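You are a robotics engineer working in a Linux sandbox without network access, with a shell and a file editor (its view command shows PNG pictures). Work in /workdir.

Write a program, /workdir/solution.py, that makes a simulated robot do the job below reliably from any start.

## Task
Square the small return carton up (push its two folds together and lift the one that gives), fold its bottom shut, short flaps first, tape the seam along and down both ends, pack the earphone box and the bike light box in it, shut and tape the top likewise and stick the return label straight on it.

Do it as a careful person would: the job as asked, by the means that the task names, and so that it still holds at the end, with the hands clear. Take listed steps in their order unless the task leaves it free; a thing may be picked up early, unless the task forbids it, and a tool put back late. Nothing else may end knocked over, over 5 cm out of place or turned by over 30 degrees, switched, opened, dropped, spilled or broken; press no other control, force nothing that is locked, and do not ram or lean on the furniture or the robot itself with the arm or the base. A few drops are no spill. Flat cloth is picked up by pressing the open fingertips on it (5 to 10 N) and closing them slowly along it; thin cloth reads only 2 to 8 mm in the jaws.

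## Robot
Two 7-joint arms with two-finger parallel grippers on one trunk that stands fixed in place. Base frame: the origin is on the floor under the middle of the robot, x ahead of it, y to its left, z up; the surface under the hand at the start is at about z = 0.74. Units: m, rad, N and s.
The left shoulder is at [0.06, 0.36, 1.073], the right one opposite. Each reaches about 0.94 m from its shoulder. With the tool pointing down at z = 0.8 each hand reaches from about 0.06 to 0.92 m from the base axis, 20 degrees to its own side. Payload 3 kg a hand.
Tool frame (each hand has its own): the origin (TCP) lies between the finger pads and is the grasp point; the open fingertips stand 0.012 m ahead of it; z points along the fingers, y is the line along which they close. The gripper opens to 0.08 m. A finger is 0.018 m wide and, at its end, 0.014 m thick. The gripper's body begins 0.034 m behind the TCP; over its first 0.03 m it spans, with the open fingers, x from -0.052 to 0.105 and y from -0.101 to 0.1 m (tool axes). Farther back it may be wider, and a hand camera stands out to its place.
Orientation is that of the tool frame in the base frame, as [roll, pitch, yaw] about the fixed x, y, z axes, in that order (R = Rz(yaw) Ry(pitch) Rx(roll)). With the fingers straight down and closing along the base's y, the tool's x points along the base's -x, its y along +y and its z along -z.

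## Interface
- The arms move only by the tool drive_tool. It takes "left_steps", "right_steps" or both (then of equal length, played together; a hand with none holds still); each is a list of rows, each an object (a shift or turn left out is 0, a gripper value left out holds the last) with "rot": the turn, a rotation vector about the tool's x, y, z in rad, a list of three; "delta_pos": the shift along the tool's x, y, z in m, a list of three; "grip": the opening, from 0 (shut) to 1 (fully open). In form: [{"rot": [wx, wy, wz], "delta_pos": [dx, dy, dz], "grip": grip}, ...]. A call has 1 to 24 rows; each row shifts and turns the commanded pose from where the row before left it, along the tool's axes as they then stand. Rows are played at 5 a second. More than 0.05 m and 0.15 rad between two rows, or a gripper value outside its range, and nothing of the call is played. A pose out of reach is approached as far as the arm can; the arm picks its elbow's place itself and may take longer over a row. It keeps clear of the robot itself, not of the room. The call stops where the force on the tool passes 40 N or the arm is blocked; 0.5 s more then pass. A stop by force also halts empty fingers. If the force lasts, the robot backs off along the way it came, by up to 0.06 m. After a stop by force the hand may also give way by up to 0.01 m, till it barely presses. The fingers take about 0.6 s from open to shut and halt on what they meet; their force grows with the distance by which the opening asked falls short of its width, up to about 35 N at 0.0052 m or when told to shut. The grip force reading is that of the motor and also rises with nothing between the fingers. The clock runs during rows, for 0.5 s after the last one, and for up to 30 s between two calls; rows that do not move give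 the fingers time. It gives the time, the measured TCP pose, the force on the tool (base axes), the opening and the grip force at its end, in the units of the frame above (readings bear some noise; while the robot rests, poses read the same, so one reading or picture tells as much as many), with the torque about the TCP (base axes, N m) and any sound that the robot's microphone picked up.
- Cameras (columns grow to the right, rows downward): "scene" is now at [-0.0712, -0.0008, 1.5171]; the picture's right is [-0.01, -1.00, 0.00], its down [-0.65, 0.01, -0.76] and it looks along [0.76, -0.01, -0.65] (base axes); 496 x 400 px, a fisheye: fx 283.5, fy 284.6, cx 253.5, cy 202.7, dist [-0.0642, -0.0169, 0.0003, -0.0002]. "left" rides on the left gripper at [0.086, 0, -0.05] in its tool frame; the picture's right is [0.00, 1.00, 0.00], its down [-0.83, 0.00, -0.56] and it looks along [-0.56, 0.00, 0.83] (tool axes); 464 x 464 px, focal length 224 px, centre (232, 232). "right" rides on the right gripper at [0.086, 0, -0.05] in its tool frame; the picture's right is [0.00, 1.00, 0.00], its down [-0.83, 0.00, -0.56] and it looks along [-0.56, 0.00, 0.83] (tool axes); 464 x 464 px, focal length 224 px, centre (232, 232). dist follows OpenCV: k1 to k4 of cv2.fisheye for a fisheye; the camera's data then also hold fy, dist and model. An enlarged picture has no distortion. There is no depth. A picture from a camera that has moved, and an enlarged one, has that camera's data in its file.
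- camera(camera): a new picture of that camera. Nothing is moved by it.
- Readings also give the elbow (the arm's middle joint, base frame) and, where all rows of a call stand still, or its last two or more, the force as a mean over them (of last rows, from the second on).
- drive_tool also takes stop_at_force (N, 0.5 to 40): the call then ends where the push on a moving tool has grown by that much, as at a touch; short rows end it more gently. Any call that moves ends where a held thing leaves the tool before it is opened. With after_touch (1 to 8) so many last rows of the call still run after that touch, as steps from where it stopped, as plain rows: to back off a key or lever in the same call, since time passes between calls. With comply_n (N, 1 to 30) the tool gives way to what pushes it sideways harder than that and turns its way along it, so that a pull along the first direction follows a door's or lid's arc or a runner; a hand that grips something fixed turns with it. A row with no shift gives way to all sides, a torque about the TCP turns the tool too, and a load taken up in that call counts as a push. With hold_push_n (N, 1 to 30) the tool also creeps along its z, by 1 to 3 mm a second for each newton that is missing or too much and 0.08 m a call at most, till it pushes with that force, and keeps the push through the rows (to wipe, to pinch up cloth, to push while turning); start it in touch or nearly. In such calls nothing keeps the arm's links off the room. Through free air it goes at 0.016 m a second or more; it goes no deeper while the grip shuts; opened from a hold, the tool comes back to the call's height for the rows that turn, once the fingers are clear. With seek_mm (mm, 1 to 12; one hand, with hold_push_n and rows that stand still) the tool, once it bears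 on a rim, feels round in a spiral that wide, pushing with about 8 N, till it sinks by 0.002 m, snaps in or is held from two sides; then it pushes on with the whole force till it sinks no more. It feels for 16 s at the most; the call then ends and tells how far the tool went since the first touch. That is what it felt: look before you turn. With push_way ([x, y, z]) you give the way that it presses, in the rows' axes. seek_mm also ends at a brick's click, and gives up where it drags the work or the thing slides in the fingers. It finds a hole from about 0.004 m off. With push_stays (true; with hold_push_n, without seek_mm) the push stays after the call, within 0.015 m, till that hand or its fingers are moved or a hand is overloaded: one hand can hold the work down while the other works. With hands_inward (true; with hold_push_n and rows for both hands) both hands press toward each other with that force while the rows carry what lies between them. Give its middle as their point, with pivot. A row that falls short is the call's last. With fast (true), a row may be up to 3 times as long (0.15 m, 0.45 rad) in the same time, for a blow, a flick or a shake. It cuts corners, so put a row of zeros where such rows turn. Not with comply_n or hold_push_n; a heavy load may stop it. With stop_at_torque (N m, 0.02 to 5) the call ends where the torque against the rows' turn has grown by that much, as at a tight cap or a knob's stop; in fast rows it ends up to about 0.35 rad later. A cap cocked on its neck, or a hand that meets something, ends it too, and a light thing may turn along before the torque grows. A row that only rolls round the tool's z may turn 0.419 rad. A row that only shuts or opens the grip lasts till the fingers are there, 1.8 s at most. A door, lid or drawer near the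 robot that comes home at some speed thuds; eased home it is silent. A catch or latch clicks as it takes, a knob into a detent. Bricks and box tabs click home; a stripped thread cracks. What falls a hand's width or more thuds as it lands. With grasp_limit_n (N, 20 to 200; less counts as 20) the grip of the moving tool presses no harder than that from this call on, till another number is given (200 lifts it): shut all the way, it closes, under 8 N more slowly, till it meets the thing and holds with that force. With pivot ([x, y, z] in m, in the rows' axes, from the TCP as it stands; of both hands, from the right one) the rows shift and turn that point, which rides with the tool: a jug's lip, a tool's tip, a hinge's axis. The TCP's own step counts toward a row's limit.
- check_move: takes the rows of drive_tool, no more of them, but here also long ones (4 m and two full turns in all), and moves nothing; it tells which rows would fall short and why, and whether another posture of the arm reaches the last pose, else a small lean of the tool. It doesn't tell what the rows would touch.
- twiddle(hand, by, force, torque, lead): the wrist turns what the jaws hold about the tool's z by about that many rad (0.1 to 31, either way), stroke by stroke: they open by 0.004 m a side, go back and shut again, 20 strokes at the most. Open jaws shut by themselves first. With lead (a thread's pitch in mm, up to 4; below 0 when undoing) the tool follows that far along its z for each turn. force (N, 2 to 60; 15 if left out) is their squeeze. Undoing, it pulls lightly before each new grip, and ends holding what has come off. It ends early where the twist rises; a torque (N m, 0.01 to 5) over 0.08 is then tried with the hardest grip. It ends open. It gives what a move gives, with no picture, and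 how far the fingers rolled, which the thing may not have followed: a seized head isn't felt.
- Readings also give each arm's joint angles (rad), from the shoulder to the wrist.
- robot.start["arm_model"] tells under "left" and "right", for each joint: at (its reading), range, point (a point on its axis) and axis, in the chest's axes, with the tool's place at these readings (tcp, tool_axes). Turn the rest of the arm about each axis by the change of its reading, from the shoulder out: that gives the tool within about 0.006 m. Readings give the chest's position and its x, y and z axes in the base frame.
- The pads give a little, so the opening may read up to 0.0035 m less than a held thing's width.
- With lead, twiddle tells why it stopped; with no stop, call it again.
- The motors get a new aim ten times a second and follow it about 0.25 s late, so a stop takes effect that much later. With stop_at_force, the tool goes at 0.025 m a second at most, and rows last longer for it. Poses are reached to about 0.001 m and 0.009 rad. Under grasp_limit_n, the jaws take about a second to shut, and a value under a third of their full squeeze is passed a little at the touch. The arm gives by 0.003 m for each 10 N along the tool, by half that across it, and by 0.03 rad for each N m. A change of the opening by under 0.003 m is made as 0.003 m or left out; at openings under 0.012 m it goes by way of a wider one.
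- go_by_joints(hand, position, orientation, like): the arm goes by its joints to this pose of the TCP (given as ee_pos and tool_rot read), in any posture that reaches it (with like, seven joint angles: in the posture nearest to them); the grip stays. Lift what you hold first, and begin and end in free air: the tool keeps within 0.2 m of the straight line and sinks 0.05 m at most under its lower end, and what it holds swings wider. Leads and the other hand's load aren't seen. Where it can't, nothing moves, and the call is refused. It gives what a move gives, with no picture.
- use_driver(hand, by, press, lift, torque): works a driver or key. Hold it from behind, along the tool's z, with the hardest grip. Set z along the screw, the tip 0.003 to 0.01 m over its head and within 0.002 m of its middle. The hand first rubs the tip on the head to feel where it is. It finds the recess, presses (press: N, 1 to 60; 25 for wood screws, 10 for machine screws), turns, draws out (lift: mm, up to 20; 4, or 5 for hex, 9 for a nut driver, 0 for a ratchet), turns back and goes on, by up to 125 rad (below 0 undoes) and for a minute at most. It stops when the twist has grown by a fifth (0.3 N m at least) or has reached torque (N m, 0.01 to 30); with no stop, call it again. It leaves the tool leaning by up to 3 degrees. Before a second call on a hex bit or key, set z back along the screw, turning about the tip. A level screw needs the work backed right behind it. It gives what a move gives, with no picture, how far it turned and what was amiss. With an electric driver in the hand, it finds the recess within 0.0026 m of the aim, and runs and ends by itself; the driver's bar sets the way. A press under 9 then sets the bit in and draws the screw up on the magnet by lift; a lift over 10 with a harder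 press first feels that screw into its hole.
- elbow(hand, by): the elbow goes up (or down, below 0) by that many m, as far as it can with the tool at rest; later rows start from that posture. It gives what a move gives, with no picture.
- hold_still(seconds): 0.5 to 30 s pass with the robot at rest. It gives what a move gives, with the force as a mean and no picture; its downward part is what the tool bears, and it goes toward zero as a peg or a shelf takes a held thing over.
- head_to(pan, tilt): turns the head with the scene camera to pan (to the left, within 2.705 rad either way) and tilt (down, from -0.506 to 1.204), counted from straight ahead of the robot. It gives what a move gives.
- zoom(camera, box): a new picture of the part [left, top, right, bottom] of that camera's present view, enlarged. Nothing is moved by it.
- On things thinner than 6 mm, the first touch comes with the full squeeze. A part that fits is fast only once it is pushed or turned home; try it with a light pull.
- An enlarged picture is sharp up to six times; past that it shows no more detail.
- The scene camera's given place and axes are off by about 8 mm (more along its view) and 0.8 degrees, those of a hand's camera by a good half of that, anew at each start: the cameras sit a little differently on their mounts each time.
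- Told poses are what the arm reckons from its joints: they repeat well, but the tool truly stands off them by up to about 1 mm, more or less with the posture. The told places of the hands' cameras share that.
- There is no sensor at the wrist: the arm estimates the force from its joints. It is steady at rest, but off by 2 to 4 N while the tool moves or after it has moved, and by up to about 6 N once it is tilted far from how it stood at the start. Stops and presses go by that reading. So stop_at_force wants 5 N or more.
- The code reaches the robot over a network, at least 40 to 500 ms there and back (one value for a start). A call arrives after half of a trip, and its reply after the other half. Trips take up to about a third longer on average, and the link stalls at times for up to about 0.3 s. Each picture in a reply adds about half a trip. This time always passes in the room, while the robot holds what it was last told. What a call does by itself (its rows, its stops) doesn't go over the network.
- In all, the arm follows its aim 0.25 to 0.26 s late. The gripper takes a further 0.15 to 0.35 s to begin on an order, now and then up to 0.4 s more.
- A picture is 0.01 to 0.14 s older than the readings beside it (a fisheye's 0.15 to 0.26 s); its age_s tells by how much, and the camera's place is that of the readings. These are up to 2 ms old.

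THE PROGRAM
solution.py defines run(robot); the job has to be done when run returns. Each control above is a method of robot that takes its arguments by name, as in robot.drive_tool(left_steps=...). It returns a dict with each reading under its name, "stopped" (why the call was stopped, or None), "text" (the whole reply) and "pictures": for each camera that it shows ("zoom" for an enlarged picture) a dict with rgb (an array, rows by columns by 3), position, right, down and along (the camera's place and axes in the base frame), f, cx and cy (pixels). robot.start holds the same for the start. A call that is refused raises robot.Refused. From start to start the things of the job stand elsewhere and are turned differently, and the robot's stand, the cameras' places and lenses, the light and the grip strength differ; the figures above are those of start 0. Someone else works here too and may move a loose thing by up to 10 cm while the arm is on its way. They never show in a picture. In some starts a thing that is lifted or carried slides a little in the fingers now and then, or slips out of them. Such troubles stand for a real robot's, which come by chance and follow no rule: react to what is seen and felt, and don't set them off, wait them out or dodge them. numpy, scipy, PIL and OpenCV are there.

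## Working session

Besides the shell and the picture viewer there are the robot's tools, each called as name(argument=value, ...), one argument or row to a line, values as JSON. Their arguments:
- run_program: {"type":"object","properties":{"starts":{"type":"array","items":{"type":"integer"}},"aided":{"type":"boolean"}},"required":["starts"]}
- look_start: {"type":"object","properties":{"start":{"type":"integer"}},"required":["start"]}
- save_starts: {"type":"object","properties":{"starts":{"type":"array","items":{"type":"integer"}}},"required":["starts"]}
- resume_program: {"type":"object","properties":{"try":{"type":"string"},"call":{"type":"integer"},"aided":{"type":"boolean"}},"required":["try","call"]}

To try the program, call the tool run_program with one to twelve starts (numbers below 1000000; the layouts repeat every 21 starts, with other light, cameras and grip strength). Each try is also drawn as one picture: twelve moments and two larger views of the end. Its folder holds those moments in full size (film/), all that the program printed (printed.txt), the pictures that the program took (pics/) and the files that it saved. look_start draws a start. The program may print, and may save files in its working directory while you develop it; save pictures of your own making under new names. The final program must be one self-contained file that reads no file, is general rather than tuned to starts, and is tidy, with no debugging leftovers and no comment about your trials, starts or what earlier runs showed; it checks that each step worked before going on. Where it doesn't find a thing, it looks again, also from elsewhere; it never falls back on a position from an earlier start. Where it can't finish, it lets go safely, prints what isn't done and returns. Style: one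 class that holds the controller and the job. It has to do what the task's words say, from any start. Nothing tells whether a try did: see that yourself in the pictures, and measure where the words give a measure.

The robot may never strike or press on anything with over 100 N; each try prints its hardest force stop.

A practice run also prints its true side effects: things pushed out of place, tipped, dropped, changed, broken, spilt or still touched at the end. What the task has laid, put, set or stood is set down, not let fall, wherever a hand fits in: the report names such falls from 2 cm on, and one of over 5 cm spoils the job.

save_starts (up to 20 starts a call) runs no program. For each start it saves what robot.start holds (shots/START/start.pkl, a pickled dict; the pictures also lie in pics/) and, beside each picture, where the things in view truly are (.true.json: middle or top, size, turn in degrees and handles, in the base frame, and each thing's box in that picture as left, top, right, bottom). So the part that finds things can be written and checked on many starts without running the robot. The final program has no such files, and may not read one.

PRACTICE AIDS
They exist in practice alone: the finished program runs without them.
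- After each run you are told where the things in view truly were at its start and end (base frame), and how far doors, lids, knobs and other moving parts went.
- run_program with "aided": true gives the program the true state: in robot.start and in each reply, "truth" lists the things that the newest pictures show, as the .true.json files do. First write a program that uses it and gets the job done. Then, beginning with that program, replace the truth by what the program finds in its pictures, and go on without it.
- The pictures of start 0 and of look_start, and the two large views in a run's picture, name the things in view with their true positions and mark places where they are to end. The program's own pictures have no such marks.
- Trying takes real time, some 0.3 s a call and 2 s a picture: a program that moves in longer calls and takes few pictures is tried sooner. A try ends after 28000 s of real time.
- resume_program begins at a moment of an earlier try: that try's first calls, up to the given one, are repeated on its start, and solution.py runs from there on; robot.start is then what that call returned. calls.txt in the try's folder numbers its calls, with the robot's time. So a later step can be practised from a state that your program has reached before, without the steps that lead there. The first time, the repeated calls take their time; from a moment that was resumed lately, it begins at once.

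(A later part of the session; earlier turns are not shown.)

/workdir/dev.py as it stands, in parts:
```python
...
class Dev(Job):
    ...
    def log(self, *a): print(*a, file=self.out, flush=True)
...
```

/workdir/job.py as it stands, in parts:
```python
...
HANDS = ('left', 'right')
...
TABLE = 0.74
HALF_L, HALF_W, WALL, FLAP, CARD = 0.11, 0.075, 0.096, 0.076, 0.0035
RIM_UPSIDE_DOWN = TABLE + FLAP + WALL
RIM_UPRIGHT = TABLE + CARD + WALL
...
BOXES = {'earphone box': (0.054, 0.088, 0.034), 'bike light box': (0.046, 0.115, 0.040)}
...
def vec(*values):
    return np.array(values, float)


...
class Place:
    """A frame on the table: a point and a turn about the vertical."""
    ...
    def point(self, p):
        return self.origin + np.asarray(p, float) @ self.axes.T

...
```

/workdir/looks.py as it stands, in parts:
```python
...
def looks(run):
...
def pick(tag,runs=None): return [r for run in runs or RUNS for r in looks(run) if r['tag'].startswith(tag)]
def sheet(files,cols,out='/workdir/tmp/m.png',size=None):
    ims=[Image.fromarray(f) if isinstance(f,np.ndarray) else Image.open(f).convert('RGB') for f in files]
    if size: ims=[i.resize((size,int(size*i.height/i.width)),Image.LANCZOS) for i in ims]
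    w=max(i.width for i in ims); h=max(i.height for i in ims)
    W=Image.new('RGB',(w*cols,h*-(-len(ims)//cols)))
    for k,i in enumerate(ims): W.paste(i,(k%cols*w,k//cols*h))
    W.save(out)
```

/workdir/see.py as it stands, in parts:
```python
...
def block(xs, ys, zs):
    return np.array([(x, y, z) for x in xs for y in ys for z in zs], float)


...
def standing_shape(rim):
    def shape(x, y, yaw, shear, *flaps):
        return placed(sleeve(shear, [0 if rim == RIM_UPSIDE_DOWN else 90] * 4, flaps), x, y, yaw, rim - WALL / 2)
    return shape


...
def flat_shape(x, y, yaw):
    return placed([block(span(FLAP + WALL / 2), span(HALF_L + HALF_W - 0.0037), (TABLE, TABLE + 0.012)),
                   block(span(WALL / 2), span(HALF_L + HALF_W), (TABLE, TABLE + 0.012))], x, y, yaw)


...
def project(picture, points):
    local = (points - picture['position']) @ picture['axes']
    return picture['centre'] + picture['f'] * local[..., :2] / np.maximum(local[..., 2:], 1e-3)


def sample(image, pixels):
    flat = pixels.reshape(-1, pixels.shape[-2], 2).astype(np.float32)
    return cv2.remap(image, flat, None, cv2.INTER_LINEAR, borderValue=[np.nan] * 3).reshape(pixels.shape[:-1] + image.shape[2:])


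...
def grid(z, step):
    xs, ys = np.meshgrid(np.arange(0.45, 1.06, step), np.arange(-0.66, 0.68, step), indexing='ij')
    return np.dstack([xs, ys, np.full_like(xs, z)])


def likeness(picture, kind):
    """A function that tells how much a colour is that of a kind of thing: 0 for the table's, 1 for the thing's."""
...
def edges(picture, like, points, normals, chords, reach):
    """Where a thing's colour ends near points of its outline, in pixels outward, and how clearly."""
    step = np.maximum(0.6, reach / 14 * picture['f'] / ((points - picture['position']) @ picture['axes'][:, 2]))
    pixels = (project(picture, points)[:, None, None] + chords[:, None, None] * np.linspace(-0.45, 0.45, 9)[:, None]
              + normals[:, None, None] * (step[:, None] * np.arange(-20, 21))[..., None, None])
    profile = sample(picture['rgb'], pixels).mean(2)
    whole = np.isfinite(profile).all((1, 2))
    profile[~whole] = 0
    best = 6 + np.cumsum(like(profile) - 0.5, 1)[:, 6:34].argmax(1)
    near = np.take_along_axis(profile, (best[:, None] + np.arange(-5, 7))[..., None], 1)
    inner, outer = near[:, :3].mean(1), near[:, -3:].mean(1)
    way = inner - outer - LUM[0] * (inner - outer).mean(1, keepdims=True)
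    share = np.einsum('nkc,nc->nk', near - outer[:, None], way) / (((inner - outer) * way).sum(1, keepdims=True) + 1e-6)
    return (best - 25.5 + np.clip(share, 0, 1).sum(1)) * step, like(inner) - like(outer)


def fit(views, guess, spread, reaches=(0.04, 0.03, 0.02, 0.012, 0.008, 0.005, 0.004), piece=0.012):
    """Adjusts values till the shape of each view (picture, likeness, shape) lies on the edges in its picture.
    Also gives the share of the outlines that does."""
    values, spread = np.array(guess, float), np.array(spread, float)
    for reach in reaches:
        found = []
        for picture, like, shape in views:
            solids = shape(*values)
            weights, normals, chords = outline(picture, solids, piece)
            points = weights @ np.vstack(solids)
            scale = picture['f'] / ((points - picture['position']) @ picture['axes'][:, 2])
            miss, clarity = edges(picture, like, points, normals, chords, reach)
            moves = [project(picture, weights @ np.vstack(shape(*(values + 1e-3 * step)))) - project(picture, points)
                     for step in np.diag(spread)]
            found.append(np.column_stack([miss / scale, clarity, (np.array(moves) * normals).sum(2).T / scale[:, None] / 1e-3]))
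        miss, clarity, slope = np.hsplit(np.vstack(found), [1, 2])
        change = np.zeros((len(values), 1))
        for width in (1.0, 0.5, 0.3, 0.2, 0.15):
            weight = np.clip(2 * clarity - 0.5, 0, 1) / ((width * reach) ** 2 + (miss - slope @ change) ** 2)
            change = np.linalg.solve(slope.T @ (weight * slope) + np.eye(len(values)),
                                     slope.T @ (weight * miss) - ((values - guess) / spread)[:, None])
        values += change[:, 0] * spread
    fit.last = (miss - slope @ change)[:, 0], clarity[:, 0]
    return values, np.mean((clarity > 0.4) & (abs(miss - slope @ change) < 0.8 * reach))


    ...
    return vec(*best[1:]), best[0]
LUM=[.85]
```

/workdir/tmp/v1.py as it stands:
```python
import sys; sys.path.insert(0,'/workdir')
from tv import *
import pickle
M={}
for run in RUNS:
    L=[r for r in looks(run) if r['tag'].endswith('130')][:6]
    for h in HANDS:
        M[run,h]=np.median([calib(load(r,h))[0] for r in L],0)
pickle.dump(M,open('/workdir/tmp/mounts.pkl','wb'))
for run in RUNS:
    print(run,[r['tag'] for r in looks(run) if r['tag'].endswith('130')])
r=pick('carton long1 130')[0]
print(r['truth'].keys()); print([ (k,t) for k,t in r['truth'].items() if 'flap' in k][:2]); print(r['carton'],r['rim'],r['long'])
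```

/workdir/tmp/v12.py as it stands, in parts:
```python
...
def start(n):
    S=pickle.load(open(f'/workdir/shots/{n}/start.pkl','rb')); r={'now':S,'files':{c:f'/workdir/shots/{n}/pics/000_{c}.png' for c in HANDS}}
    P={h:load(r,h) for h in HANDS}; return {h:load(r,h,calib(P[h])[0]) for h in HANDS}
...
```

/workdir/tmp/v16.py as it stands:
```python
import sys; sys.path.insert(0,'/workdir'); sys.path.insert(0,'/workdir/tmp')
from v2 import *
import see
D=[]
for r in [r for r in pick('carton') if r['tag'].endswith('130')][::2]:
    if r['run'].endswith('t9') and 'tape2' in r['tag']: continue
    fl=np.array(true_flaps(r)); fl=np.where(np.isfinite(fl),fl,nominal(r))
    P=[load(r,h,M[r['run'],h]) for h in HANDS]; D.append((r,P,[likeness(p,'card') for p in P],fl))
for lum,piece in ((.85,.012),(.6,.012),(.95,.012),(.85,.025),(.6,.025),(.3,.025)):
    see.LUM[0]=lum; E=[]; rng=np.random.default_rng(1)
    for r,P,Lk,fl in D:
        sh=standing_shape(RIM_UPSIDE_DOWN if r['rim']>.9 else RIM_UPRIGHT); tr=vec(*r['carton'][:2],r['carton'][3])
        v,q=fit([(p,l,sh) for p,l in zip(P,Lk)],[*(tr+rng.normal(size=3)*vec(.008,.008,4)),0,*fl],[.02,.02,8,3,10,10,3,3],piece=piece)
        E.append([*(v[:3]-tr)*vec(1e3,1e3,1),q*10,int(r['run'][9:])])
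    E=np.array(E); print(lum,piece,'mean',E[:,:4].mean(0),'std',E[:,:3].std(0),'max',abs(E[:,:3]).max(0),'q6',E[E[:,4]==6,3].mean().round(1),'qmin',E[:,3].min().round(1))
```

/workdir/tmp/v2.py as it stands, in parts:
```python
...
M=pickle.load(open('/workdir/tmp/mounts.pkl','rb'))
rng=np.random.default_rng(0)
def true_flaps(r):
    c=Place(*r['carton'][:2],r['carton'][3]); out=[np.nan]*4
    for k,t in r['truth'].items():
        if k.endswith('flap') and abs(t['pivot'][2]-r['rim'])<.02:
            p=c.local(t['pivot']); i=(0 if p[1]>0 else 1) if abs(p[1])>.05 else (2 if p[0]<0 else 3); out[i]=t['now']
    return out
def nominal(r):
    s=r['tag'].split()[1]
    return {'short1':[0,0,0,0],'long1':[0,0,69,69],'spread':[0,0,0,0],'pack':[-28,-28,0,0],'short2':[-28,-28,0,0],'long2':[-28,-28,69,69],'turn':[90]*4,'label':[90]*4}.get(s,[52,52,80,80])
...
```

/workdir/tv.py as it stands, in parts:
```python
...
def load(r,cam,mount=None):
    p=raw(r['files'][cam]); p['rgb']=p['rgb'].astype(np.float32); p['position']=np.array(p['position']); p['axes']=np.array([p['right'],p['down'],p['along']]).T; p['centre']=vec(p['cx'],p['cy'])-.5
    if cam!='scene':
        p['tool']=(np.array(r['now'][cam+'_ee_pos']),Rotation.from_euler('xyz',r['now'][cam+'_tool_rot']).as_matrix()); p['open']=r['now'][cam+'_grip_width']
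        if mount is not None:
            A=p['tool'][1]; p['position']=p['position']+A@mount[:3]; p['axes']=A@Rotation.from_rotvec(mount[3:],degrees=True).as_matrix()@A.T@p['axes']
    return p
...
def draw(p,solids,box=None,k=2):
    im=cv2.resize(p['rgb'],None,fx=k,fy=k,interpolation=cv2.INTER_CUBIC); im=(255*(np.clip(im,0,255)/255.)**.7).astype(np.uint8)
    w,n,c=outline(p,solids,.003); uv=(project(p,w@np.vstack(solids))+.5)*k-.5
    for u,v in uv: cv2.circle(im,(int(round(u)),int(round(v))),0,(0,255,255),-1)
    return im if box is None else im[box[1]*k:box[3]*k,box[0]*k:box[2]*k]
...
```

```bash
cd /workdir && cat > tmp/v17.py <<'EOF'
import sys; sys.path.insert(0,'/workdir'); sys.path.insert(0,'/workdir/tmp')
from v2 import *
F=[]
for run in ('060_start6','060_start2'):
    r=pick('carton short1 130',[run])[0]; P=[load(r,h,M[run,h]) for h in HANDS]; sh=standing_shape(RIM_UPSIDE_DOWN)
    v,q=fit([(p,likeness(p,'card'),sh) for p in P],[*r['carton'][:2],r['carton'][3],0,0,0,0,0],[.02,.02,8,3,10,10,10,10]); print(v,q,[(p['f'],p['cx'],p['cy'],p['rgb'].shape,p['age_s']) for p in P],np.percentile(fit.last[1],[10,30,50,70])*10,np.percentile(fit.last[0],[10,30,50,70,90])*1e3)
    F+=[draw(p,sh(*v),(120,60,350,280),3) for p in P]
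sheet(F,2)
for run in RUNS: r=looks(run)[0]; print(run,[(raw(r['files'][h])['f'],raw(r['files'][h])['cx'],raw(r['files'][h])['cy']) for h in HANDS])
EOF
python3 tmp/v17.py
```

```text
[  0.6   0.  -17.1   2.3   1.6  -2.1   7.8   2.8] 0.24691358024691357 [(224.1, 232.0, 232.0, (464, 464, 3), 0.035), (224.1, 232.0, 232.0, (464, 464, 3), 0.022)] [-1.4  1.   2.5  5.2] [-17.6 -14.2 -11.   -1.7   0.8]
[  0.6  -0.  -18.    4.4  -5.4  -1.6   1.1  -8.4] 0.674074074074074 [(224.1, 232.0, 232.0, (464, 464, 3), 0.015), (224.1, 232.0, 232.0, (464, 464, 3), 0.034)] [3.5 6.2 7.4 8.6] [-5.4 -1.7 -0.6  0.3  3.3]
060_start0 [(224.1, 232.0, 232.0), (224.1, 232.0, 232.0)]
060_start13 [(224.1, 232.0, 232.0), (224.1, 232.0, 232.0)]
060_start16 [(224.1, 232.0, 232.0), (224.1, 232.0, 232.0)]
060_start18 [(224.1, 232.0, 232.0), (224.1, 232.0, 232.0)]
060_start2 [(224.1, 232.0, 232.0), (224.1, 232.0, 232.0)]
060_start4 [(224.1, 232.0, 232.0), (224.1, 232.0, 232.0)]
060_start6 [(224.1, 232.0, 232.0), (224.1, 232.0, 232.0)]
060_start9 [(224.1, 232.0, 232.0), (224.1, 232.0, 232.0)]
```

View /workdir/tmp/m.png

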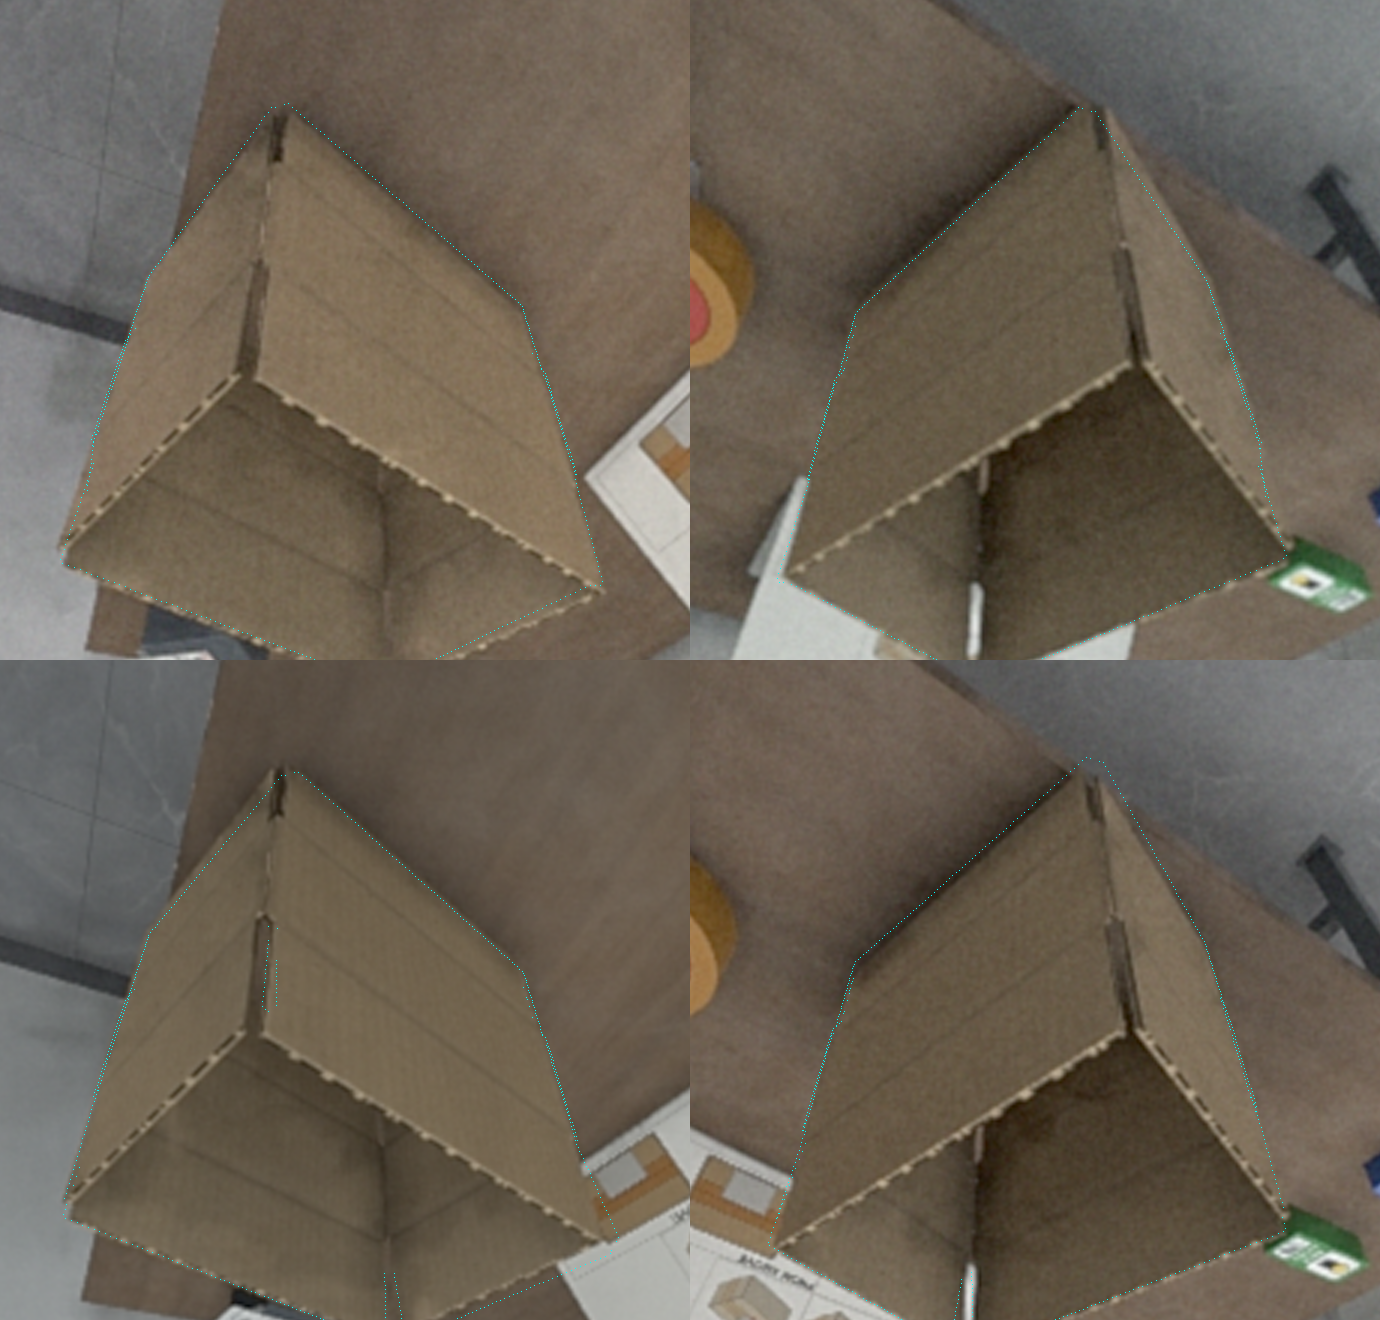

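```bash
cd /workdir && python3 - <<'EOF'
s=open('see.py').read()
s=s.replace("    best = 6 + np.cumsum(like(profile) - 0.5, 1)[:, 6:34].argmax(1)\n","""    alike = like(profile)
    best = 6 + np.cumsum(alike - np.minimum(alike.mean(1, keepdims=True), LUM[1]), 1)[:, 6:34].argmax(1)
""")
s=s.replace("weight = np.clip(2 * clarity - 0.5, 0, 1)","weight = np.clip(2.5 * clarity - LUM[2], 0, 1)").replace("np.mean((clarity > 0.4)","np.mean((clarity > 0.3)").replace("LUM=[.85]","LUM=[.7,.6,.4]")
open('see.py','w').write(s)
s=open('tmp/v16.py').read()
s=s.replace("for lum,piece in ((.85,.012),(.6,.012),(.95,.012),(.85,.025),(.6,.025),(.3,.025)):\n    see.LUM[0]=lum;","for lum,piece in (([.7,.6,.4],.012),([.7,.6,.4],.02),([.7,2,.4],.02),([.7,.6,.2],.02),([.4,.6,.4],.02)):\n    see.LUM[:]=lum;")
open('tmp/v16.py','w').write(s)
EOF
time python3 tmp/v16.py
```

```text
[0.7, 0.6, 0.4] 0.012 mean [ 0.3 -0.8 -0.2  8.2] std [1.1 1.1 0.8] max [2.7 3.4 2.3] q6 6.2 qmin 5.1
[0.7, 0.6, 0.4] 0.02 mean [ 0.3 -0.8 -0.2  8.3] std [1.1 1.1 0.8] max [2.7 3.2 2.4] q6 6.4 qmin 5.4
[0.7, 2, 0.4] 0.02 mean [ 0.3 -0.8 -0.2  8.3] std [1.1 1.1 0.8] max [2.7 3.3 2.4] q6 6.4 qmin 5.3
[0.7, 0.6, 0.2] 0.02 mean [ 0.3 -0.8 -0.2  8.3] std [1.1 1.1 0.8] max [2.6 3.2 2.4] q6 6.5 qmin 5.4
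[0.4, 0.6, 0.4] 0.02 mean [ 0.3 -0.8 -0.2  8.2] std [1.1 1.1 0.8] max [2.7 3.2 2.3] q6 6.4 qmin 5.3
real	0m34.738s
user	0m34.676s
sys	0m0.221s
```

```bash
cd /workdir && sed -i 's/LUM=\[.7,.6,.4\]/LUM=[.7,2,.3]/' see.py && cat > tmp/v18.py <<'EOF'
import sys; sys.path.insert(0,'/workdir'); sys.path.insert(0,'/workdir/tmp')
from v2 import *
def turned(p,solids,w):
    o,A=p['tool']; R=A@Rotation.from_rotvec(w,degrees=True).as_matrix()@A.T
    return [o+(s-o)@R for s in solids]
def apply(p,w):
    o,A=p['tool']; R=A@Rotation.from_rotvec(w,degrees=True).as_matrix()@A.T
    return dict(p,position=o+R@(p['position']-o),axes=R@p['axes'])
T=pickle.load(open('/workdir/tmp/mounts_true.pkl','rb'))
W={}
for mode in ('p+130','p+90+130','90+130'):
  for run in RUNS:
    L=looks(run); R={'p':L[0],'90':pick('flat 90',[run])[0],'130':pick('flat 130',[run])[0]}; f=R['90']['flat']; V=[]
    for k in mode.split('+'):
        for i,h in enumerate(HANDS):
            p=load(R[k],h,M[run,h]); V.append((p,likeness(p,'card'),lambda *v,p=p,i=i:turned(p,flat_shape(*v[:3]),v[3+3*i:6+3*i])))
    v,q=fit(V,[f[0]+.004,f[1]-.004,f[3]+1]+[0]*6,[.02,.02,5]+[.3]*6,(.02,.012,.008,.005,.004,.003),.02)
    W[mode,run,'left'],W[mode,run,'right']=v[3:6],v[6:]
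    if mode=='p+90+130': print(run,(v[:3]-vec(f[0],f[1],f[3]))*vec(1e3,1e3,1),v[3:]*10,T[run,'left'][3:]*10,T[run,'right'][3:]*10,round(q,2))
D=[]
for r in [r for r in pick('carton') if r['tag'].endswith('130')][::2]:
    if r['run'].endswith('t9') and 'tape2' in r['tag']: continue
    fl=np.array(true_flaps(r)); fl=np.where(np.isfinite(fl),fl,nominal(r))
    P=[load(r,h,M[r['run'],h]) for h in HANDS]; D.append((r,P,[likeness(p,'card') for p in P],fl))
for mode in ('none','free','p+130','p+90+130','90+130'):
    E=[]; rng=np.random.default_rng(1)
    for r,P,Lk,fl in D:
        sh=standing_shape(RIM_UPSIDE_DOWN if r['rim']>.9 else RIM_UPRIGHT); tr=vec(*r['carton'][:2],r['carton'][3]); g=[*(tr+rng.normal(size=3)*vec(.008,.008,4)),0,*fl]; sp=[.02,.02,8,3,10,10,3,3]
        if mode=='free': v,q=fit([(p,l,lambda *v,p=p,i=i:turned(p,sh(*v[:8]),v[8+3*i:11+3*i])) for i,(p,l) in enumerate(zip(P,Lk))],g+[0]*6,sp+[.1]*6,piece=.02)
        else: v,q=fit([(p if mode=='none' else apply(p,W[mode,r['run'],h]),l,sh) for p,l,h in zip(P,Lk,HANDS)],g,sp,piece=.02)
        E.append([*(v[:3]-tr)*vec(1e3,1e3,1),q*10,int(r['run'][9:])])
    E=np.array(E); print(mode,'mean',E[:,:4].mean(0),'std',E[:,:3].std(0),'max',abs(E[:,:3]).max(0),'q6',E[E[:,4]==6,3].mean().round(1),'qmin',E[:,3].min().round(1))
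EOF
time python3 tmp/v18.py
```

```text
060_start0 [ 2.8 -0.1  0.7] [-1.  -0.4 -6.8 -0.4 -1.1 -6.3] [-3.3  1.2 -4.4] [ 2.5 -0.5 -2.5] 0.77
060_start13 [0.3 0.8 0.8] [ 1.4  6.3 -2.4  2.4 -1.9 -8.7] [-2.6  5.6 -2.7] [ 2.9 -1.6 -4.5] 0.8
060_start16 [2.9 0.2 0.8] [  1.8   2.8 -11.8  -1.4   1.1  -5.6] [-2.3  1.4 -7.9] [-0.5  2.3 -3.2] 0.79
060_start18 [1.7 2.4 0.7] [-8.2  3.  -4.3  2.4 -0.7 -5. ] [-9.4  0.7  1.7] [2.4 3.2 0.9] 0.77
060_start2 [1.5 0.5 0.6] [-4.7 -0.8 -4.1 -1.6  6.6 -2. ] [-6.9 -1.1 -0.3] [0.3 6.8 1.7] 0.7
060_start4 [1.4 0.3 0.3] [  1.3   1.1 -10.   -2.3   0.2  -3.9] [-2.1  2.5 -6. ] [-1.4  1.2 -0.7] 0.77
060_start6 [1.  1.7 0.7] [ 0.4  5.9  0.   5.2 -4.1 -4.3] [-0.4  5.7  2.9] [ 4.3 -2.7  2.4] 0.73
060_start9 [1.7 1.2 0.4] [-4.2  3.7 -6.8 -1.5 -0.8 -7.9] [-5.4  3.7 -2. ] [ 0.1  1.  -2.1] 0.75
none mean [ 0.3 -0.8 -0.2  8.3] std [1.1 1.1 0.8] max [2.7 3.3 2.4] q6 6.4 qmin 5.4
free mean [ 0.8 -0.5 -0.2  8.9] std [0.9 1.  0.5] max [2.6 2.2 1.6] q6 7.5 qmin 6.5
p+130 mean [1.6 0.3 0.4 8.9] std [0.7 1.  0.3] max [3.5 2.2 1. ] q6 7.5 qmin 6.0
p+90+130 mean [0.9 0.9 0.4 9. ] std [0.6 0.7 0.2] max [2.2 3.  0.8] q6 7.8 qmin 6.9
90+130 mean [-1.1  1.9 -0.3  8.8] std [0.9 0.7 0.5] max [2.9 3.2 1.2] q6 7.6 qmin 6.8
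real	0m47.832s
user	0m47.632s
sys	0m0.324s
```

```bash
cd /workdir && for c in 0 -1; do sed -i -E "s/vec\(p\['cx'\],p\['cy'\]\)[-+.0-9]*/vec(p['cx'],p['cy'])+$c/; s/\+-/-/" tv.py; python3 tmp/v1.py >/dev/null; echo centre $c; python3 tmp/v18.py | cut -c1-120 | awk 'NR<=2||NR>8'; done; sed -i -E "s/vec\(p\['cx'\],p\['cy'\]\)[-+.0-9]*/vec(p['cx'],p['cy'])-.5/" tv.py; python3 tmp/v1.py >/dev/null; grep -n "centre" tv.py | cut -c1-220
```

```text
centre 0
060_start0 [ 2.9 -0.3  0.6] [-1.8 -1.7 -7.2 -1.4 -2.1 -6.1] [-3.3  1.2 -4.4] [ 2.5 -0.5 -2.5] 0.77
060_start13 [0.3 0.7 0.8] [ 0.6  5.  -2.7  1.6 -2.8 -8.6] [-2.6  5.6 -2.7] [ 2.9 -1.6 -4.5] 0.8
none mean [ 0.  -1.2 -0.4  8.4] std [1.  1.1 0.8] max [3.1 3.3 2. ] q6 6.9 qmin 5.9
free mean [ 0.4 -0.9 -0.3  8.9] std [0.9 0.9 0.5] max [2.4 2.2 1.2] q6 7.6 qmin 6.7
p+130 mean [ 1.6 -0.1  0.3  8.9] std [0.7 1.2 0.3] max [3.7 3.  0.9] q6 7.3 qmin 5.8
p+90+130 mean [0.8 0.6 0.3 9. ] std [0.6 0.7 0.3] max [2.1 2.5 0.8] q6 7.7 qmin 7.0
90+130 mean [-1.1  1.8 -0.4  8.9] std [1.  0.7 0.5] max [3.1 2.9 1.3] q6 7.7 qmin 6.9
centre -1
060_start0 [2.6 0.2 0.8] [-0.3  1.1 -6.7  0.6 -0.1 -6.8] [-3.3  1.2 -4.4] [ 2.5 -0.5 -2.5] 0.79
060_start13 [0.1 0.8 0.9] [ 2.7  7.5 -2.2  3.1 -0.8 -8.5] [-2.6  5.6 -2.7] [ 2.9 -1.6 -4.5] 0.79
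none mean [ 0.7 -0.5  0.   8.1] std [1.2 1.4 0.8] max [3.  4.4 2.8] q6 6.0 qmin 5.0
free mean [ 1.2 -0.1 -0.1  8.9] std [0.9 0.9 0.6] max [3.  2.4 2.1] q6 7.4 qmin 6.3
p+130 mean [1.6 0.8 0.5 8.9] std [0.6 1.  0.3] max [3.4 3.  1.1] q6 7.5 qmin 6.2
p+90+130 mean [1.  1.2 0.5 9. ] std [0.7 0.8 0.2] max [2.2 3.1 0.8] q6 7.8 qmin 7.1
90+130 mean [-0.8  1.9 -0.2  8.9] std [0.9 0.7 0.5] max [2.6 3.1 1.2] q6 7.7 qmin 7.0
6:    p=raw(r['files'][cam]); p['rgb']=p['rgb'].astype(np.float32); p['position']=np.array(p['position']); p['axes']=np.array([p['right'],p['down'],p['along']]).T; p['centre']=vec(p['cx'],p['cy'])-.5
```

```bash
cd /workdir && cat > tmp/v19.py <<'EOF'
import sys; sys.path.insert(0,'/workdir'); sys.path.insert(0,'/workdir/tmp')
from v12 import *
np.set_printoptions(precision=2)
def gb(c): c=np.log(c+2); return c[...,1]-c[...,2]
for r in [r for r in pick('carton') if r['tag'].endswith('130') and r['tag'].split()[1] in ('turn','label','tape2','spread') and r['run'][-2:] in ('t4','t6','t0')]:
    c=Place(*r['carton'][:2],r['carton'][3],r['rim']); s=''
    for h in HANDS:
        p=load(r,h,M[r['run'],h]); im=cv2.blur(p['rgb'],(3,3)); tb=sample(im,project(p,grid(TABLE,.01)[12:50,20:122])); lv=np.nanpercentile(gb(tb),50)
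        top=c.point(block(np.linspace(-.1,.1,11),(-.012,.012),(CARD,))); near=c.point(block((-HALF_L-CARD,),(-.012,.012),np.linspace(-.01,-.06,6)))
        a=gb(sample(im,project(p,top)[None]))[0]-lv; b=gb(sample(im,project(p,near)[None]))[0]-lv
        s+=f' top {np.percentile(a,[0,50,100])} near {b.reshape(2,6).mean(0)}' if h=='left' else f' R {np.percentile(a,[0,100])} {b.reshape(2,6).mean(0)[3]:.2f}'
    print(r['run'][9:],r['tag'][7:-4],s)
F=[]
for r in pick('packed'):
    p=load(r,'left',M[r['run'],'left']); c=Place(*r['carton'][:2],r['carton'][3]); pts=c.point(block(np.arange(-.1,.1,.005),np.arange(-.07,.07,.005),(TABLE+.05,)))
    print(r['run'][9:],[round(float((likeness(p,n)(sample(p['rgb'],project(p,pts)[None]))>.5).sum()*.25),1) for n in BOXES],end='; '); F.append(p['rgb'].astype(np.uint8))
sheet(F[:4],4,size=300); print()
for n in range(20):
    P=start(n); p=P['left']; ys=np.arange(.3,.75,.005); pts=np.array([[(x,y,TABLE) for y in ys] for x in np.arange(.6,.8,.01)])
    t=np.nanmedian(gb(sample(p['rgb'],project(p,pts))),0); m=t>np.nanmax(t[:20])*.5
    xs=np.arange(.4,.7,.005); pts=np.array([[(x,y,TABLE) for x in xs] for y in np.arange(.3,.45,.01)]); u=np.nanmedian(gb(sample(p['rgb'],project(p,pts))),0)
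    print(n,'left edge %.3f'%ys[np.argmax(~m[10:])+10],'near %.3f'%xs[np.argmax(u>np.nanmedian(u[-15:])*.6)],end=' | ')
EOF
python3 tmp/v19.py 2>&1 | sed -E 's/ +/ /g; s/0\././g'; echo; awk '/^###/{c=$2;k=$3} /right_ee_pos/{p=$2$3$4} /right_elbow/{gsub(/[,\]]/,"",$3); if($3<-0.56) print c,k,p,$3}' runs/060_start16/text.txt | head -20; grep "=====" runs/060_start16/log.txt | tail -3
```

```text
/workdir/tmp/v19.py:20: RuntimeWarning: All-NaN slice encountered
 t=np.nanmedian(gb(sample(p['rgb'],project(p,pts))),0); m=t>np.nanmax(t[:20])*.5
/workdir/tmp/v19.py:21: RuntimeWarning: All-NaN slice encountered
 xs=np.arange(.4,.7,.005); pts=np.array([[(x,y,TABLE) for x in xs] for y in np.arange(.3,.45,.01)]); u=np.nanmedian(gb(sample(p['rgb'],project(p,pts))),0)
0 turn top [.48 .5 .53] near [.32 .3 .27 .27 .29 .23] R [.42 .53] .36
0 spread top [-. .06 .11] near [.01 .01 .03 .09 .18 .23] R [.03 .29] .26
0 tape2 top [.06 .08 .1 ] near [.06 .07 .07 .09 .16 .2 ] R [.09 .12] .21
0 label top [.47 .5 .52] near [.3 .3 .25 .24 .24 .26] R [.44 .53] .45
4 turn top [.47 .51 .54] near [.37 .3 .29 .28 .25 .13] R [.38 .52] .18
4 spread top [.03 .08 .13] near [.01 .01 .04 .11 .19 .19] R [-. .41] .15
4 tape2 top [.08 .09 .1 ] near [.05 .05 .06 .14 .2 .19] R [.09 .12] .21
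4 tape2 top [.48 .51 .54] near [.34 .29 .22 .22 .2 .18] R [.4 .54] .16
4 tape2 top [.5 .54 .57] near [.42 .42 .42 .44 .43 .39] R [.4 .46] .28
4 tape2 top [.46 .5 .52] near [.12 .04 .05 .13 .18 .17] R [.36 .54] .24
6 turn top [.45 .48 .52] near [.32 .26 .26 .25 .12 .05] R [.4 .52] .26
6 spread top [-.03 .06 .16] near [ . -. .06 .13 .13 .11] R [.02 .42] .03
6 tape2 top [.06 .07 .09] near [.02 .02 .08 .12 .15 .12] R [.09 .13] .05
6 tape2 top [.46 .5 .54] near [.22 .16 .16 .13 .1 .07] R [.37 .55] .31
6 tape2 top [.49 .52 .57] near [.22 .14 .16 .1 .09 .11] R [.39 .46] .44
6 tape2 top [.42 .48 .52] near [.04 .02 .08 .16 .14 .08] R [.41 .54] .05
0 [3.8, .0]; 0 [.2, 3.8]; 16 [26.0, .0]; 16 [.2, 24.2]; 2 [32.0, .0]; 2 [.5, 3.5]; 4 [28.2, .0]; 4 [.0, 29.2]; 6 [3.8, .0]; 6 [2.2, 26.8]; 9 [3.2, .0]; 9 [.0, 2.0]; 
0 left edge .520 near .520 | 1 left edge .420 near .510 | 2 left edge .420 near .520 | 3 left edge .625 near .510 | 4 left edge .720 near .515 | 5 left edge .665 near .565 | 6 left edge .630 near .420 | 7 left edge .675 near .525 | 8 left edge .575 near .565 | 9 left edge .570 near .525 | 10 left edge .575 near .565 | 11 left edge .355 near .515 | 12 left edge .385 near .520 | 13 left edge .350 near .560 | 14 left edge .670 near .560 | 15 left edge .675 near .575 | 16 left edge .575 near .525 | 17 left edge .385 near .520 | 18 left edge .565 near .570 | 19 left edge .625 near .445 | 
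1 drive_tool [0.5,-0.3004,1.1598] -0.3599
2 go_by_joints [0.4999,-0.3004,1.1598] -0.3839
15 hold_still [0.4999,-0.3003,1.1599] -0.3831
17 drive_tool [0.5001,-0.3001,1.1598] -0.3831
20 drive_tool [0.5002,-0.3002,1.1598] -0.3831
22 drive_tool [0.5001,-0.3002,1.1598] -0.3831
23 drive_tool [0.5001,-0.3002,1.1598] -0.3831
24 drive_tool [0.5003,-0.3001,1.1598] -0.3831
25 drive_tool [0.5004,-0.3001,1.1597] -0.3831
26 drive_tool [0.5,-0.3001,1.16] -0.383
27 drive_tool [0.5,-0.3,1.16] -0.383
28 drive_tool [0.4999,-0.3,1.16] -0.383
29 drive_tool [0.4998,-0.2999,1.16] -0.3831
30 drive_tool [0.5,-0.2999,1.1601] -0.3831
33 drive_tool [0.5002,-0.3004,1.16] -0.3831
36 drive_tool [0.5002,-0.3002,1.16] -0.3831
38 drive_tool [0.5001,-0.3002,1.1601] -0.3831
39 drive_tool [0.5001,-0.3002,1.1601] -0.3831
40 drive_tool [0.5003,-0.3002,1.16] -0.3831
41 drive_tool [0.5,-0.3001,1.1601] -0.3831
===== long2 call 405 clock 759.8
===== tape2 call 436 clock 822.0
===== label call 591 clock 1166.4
```

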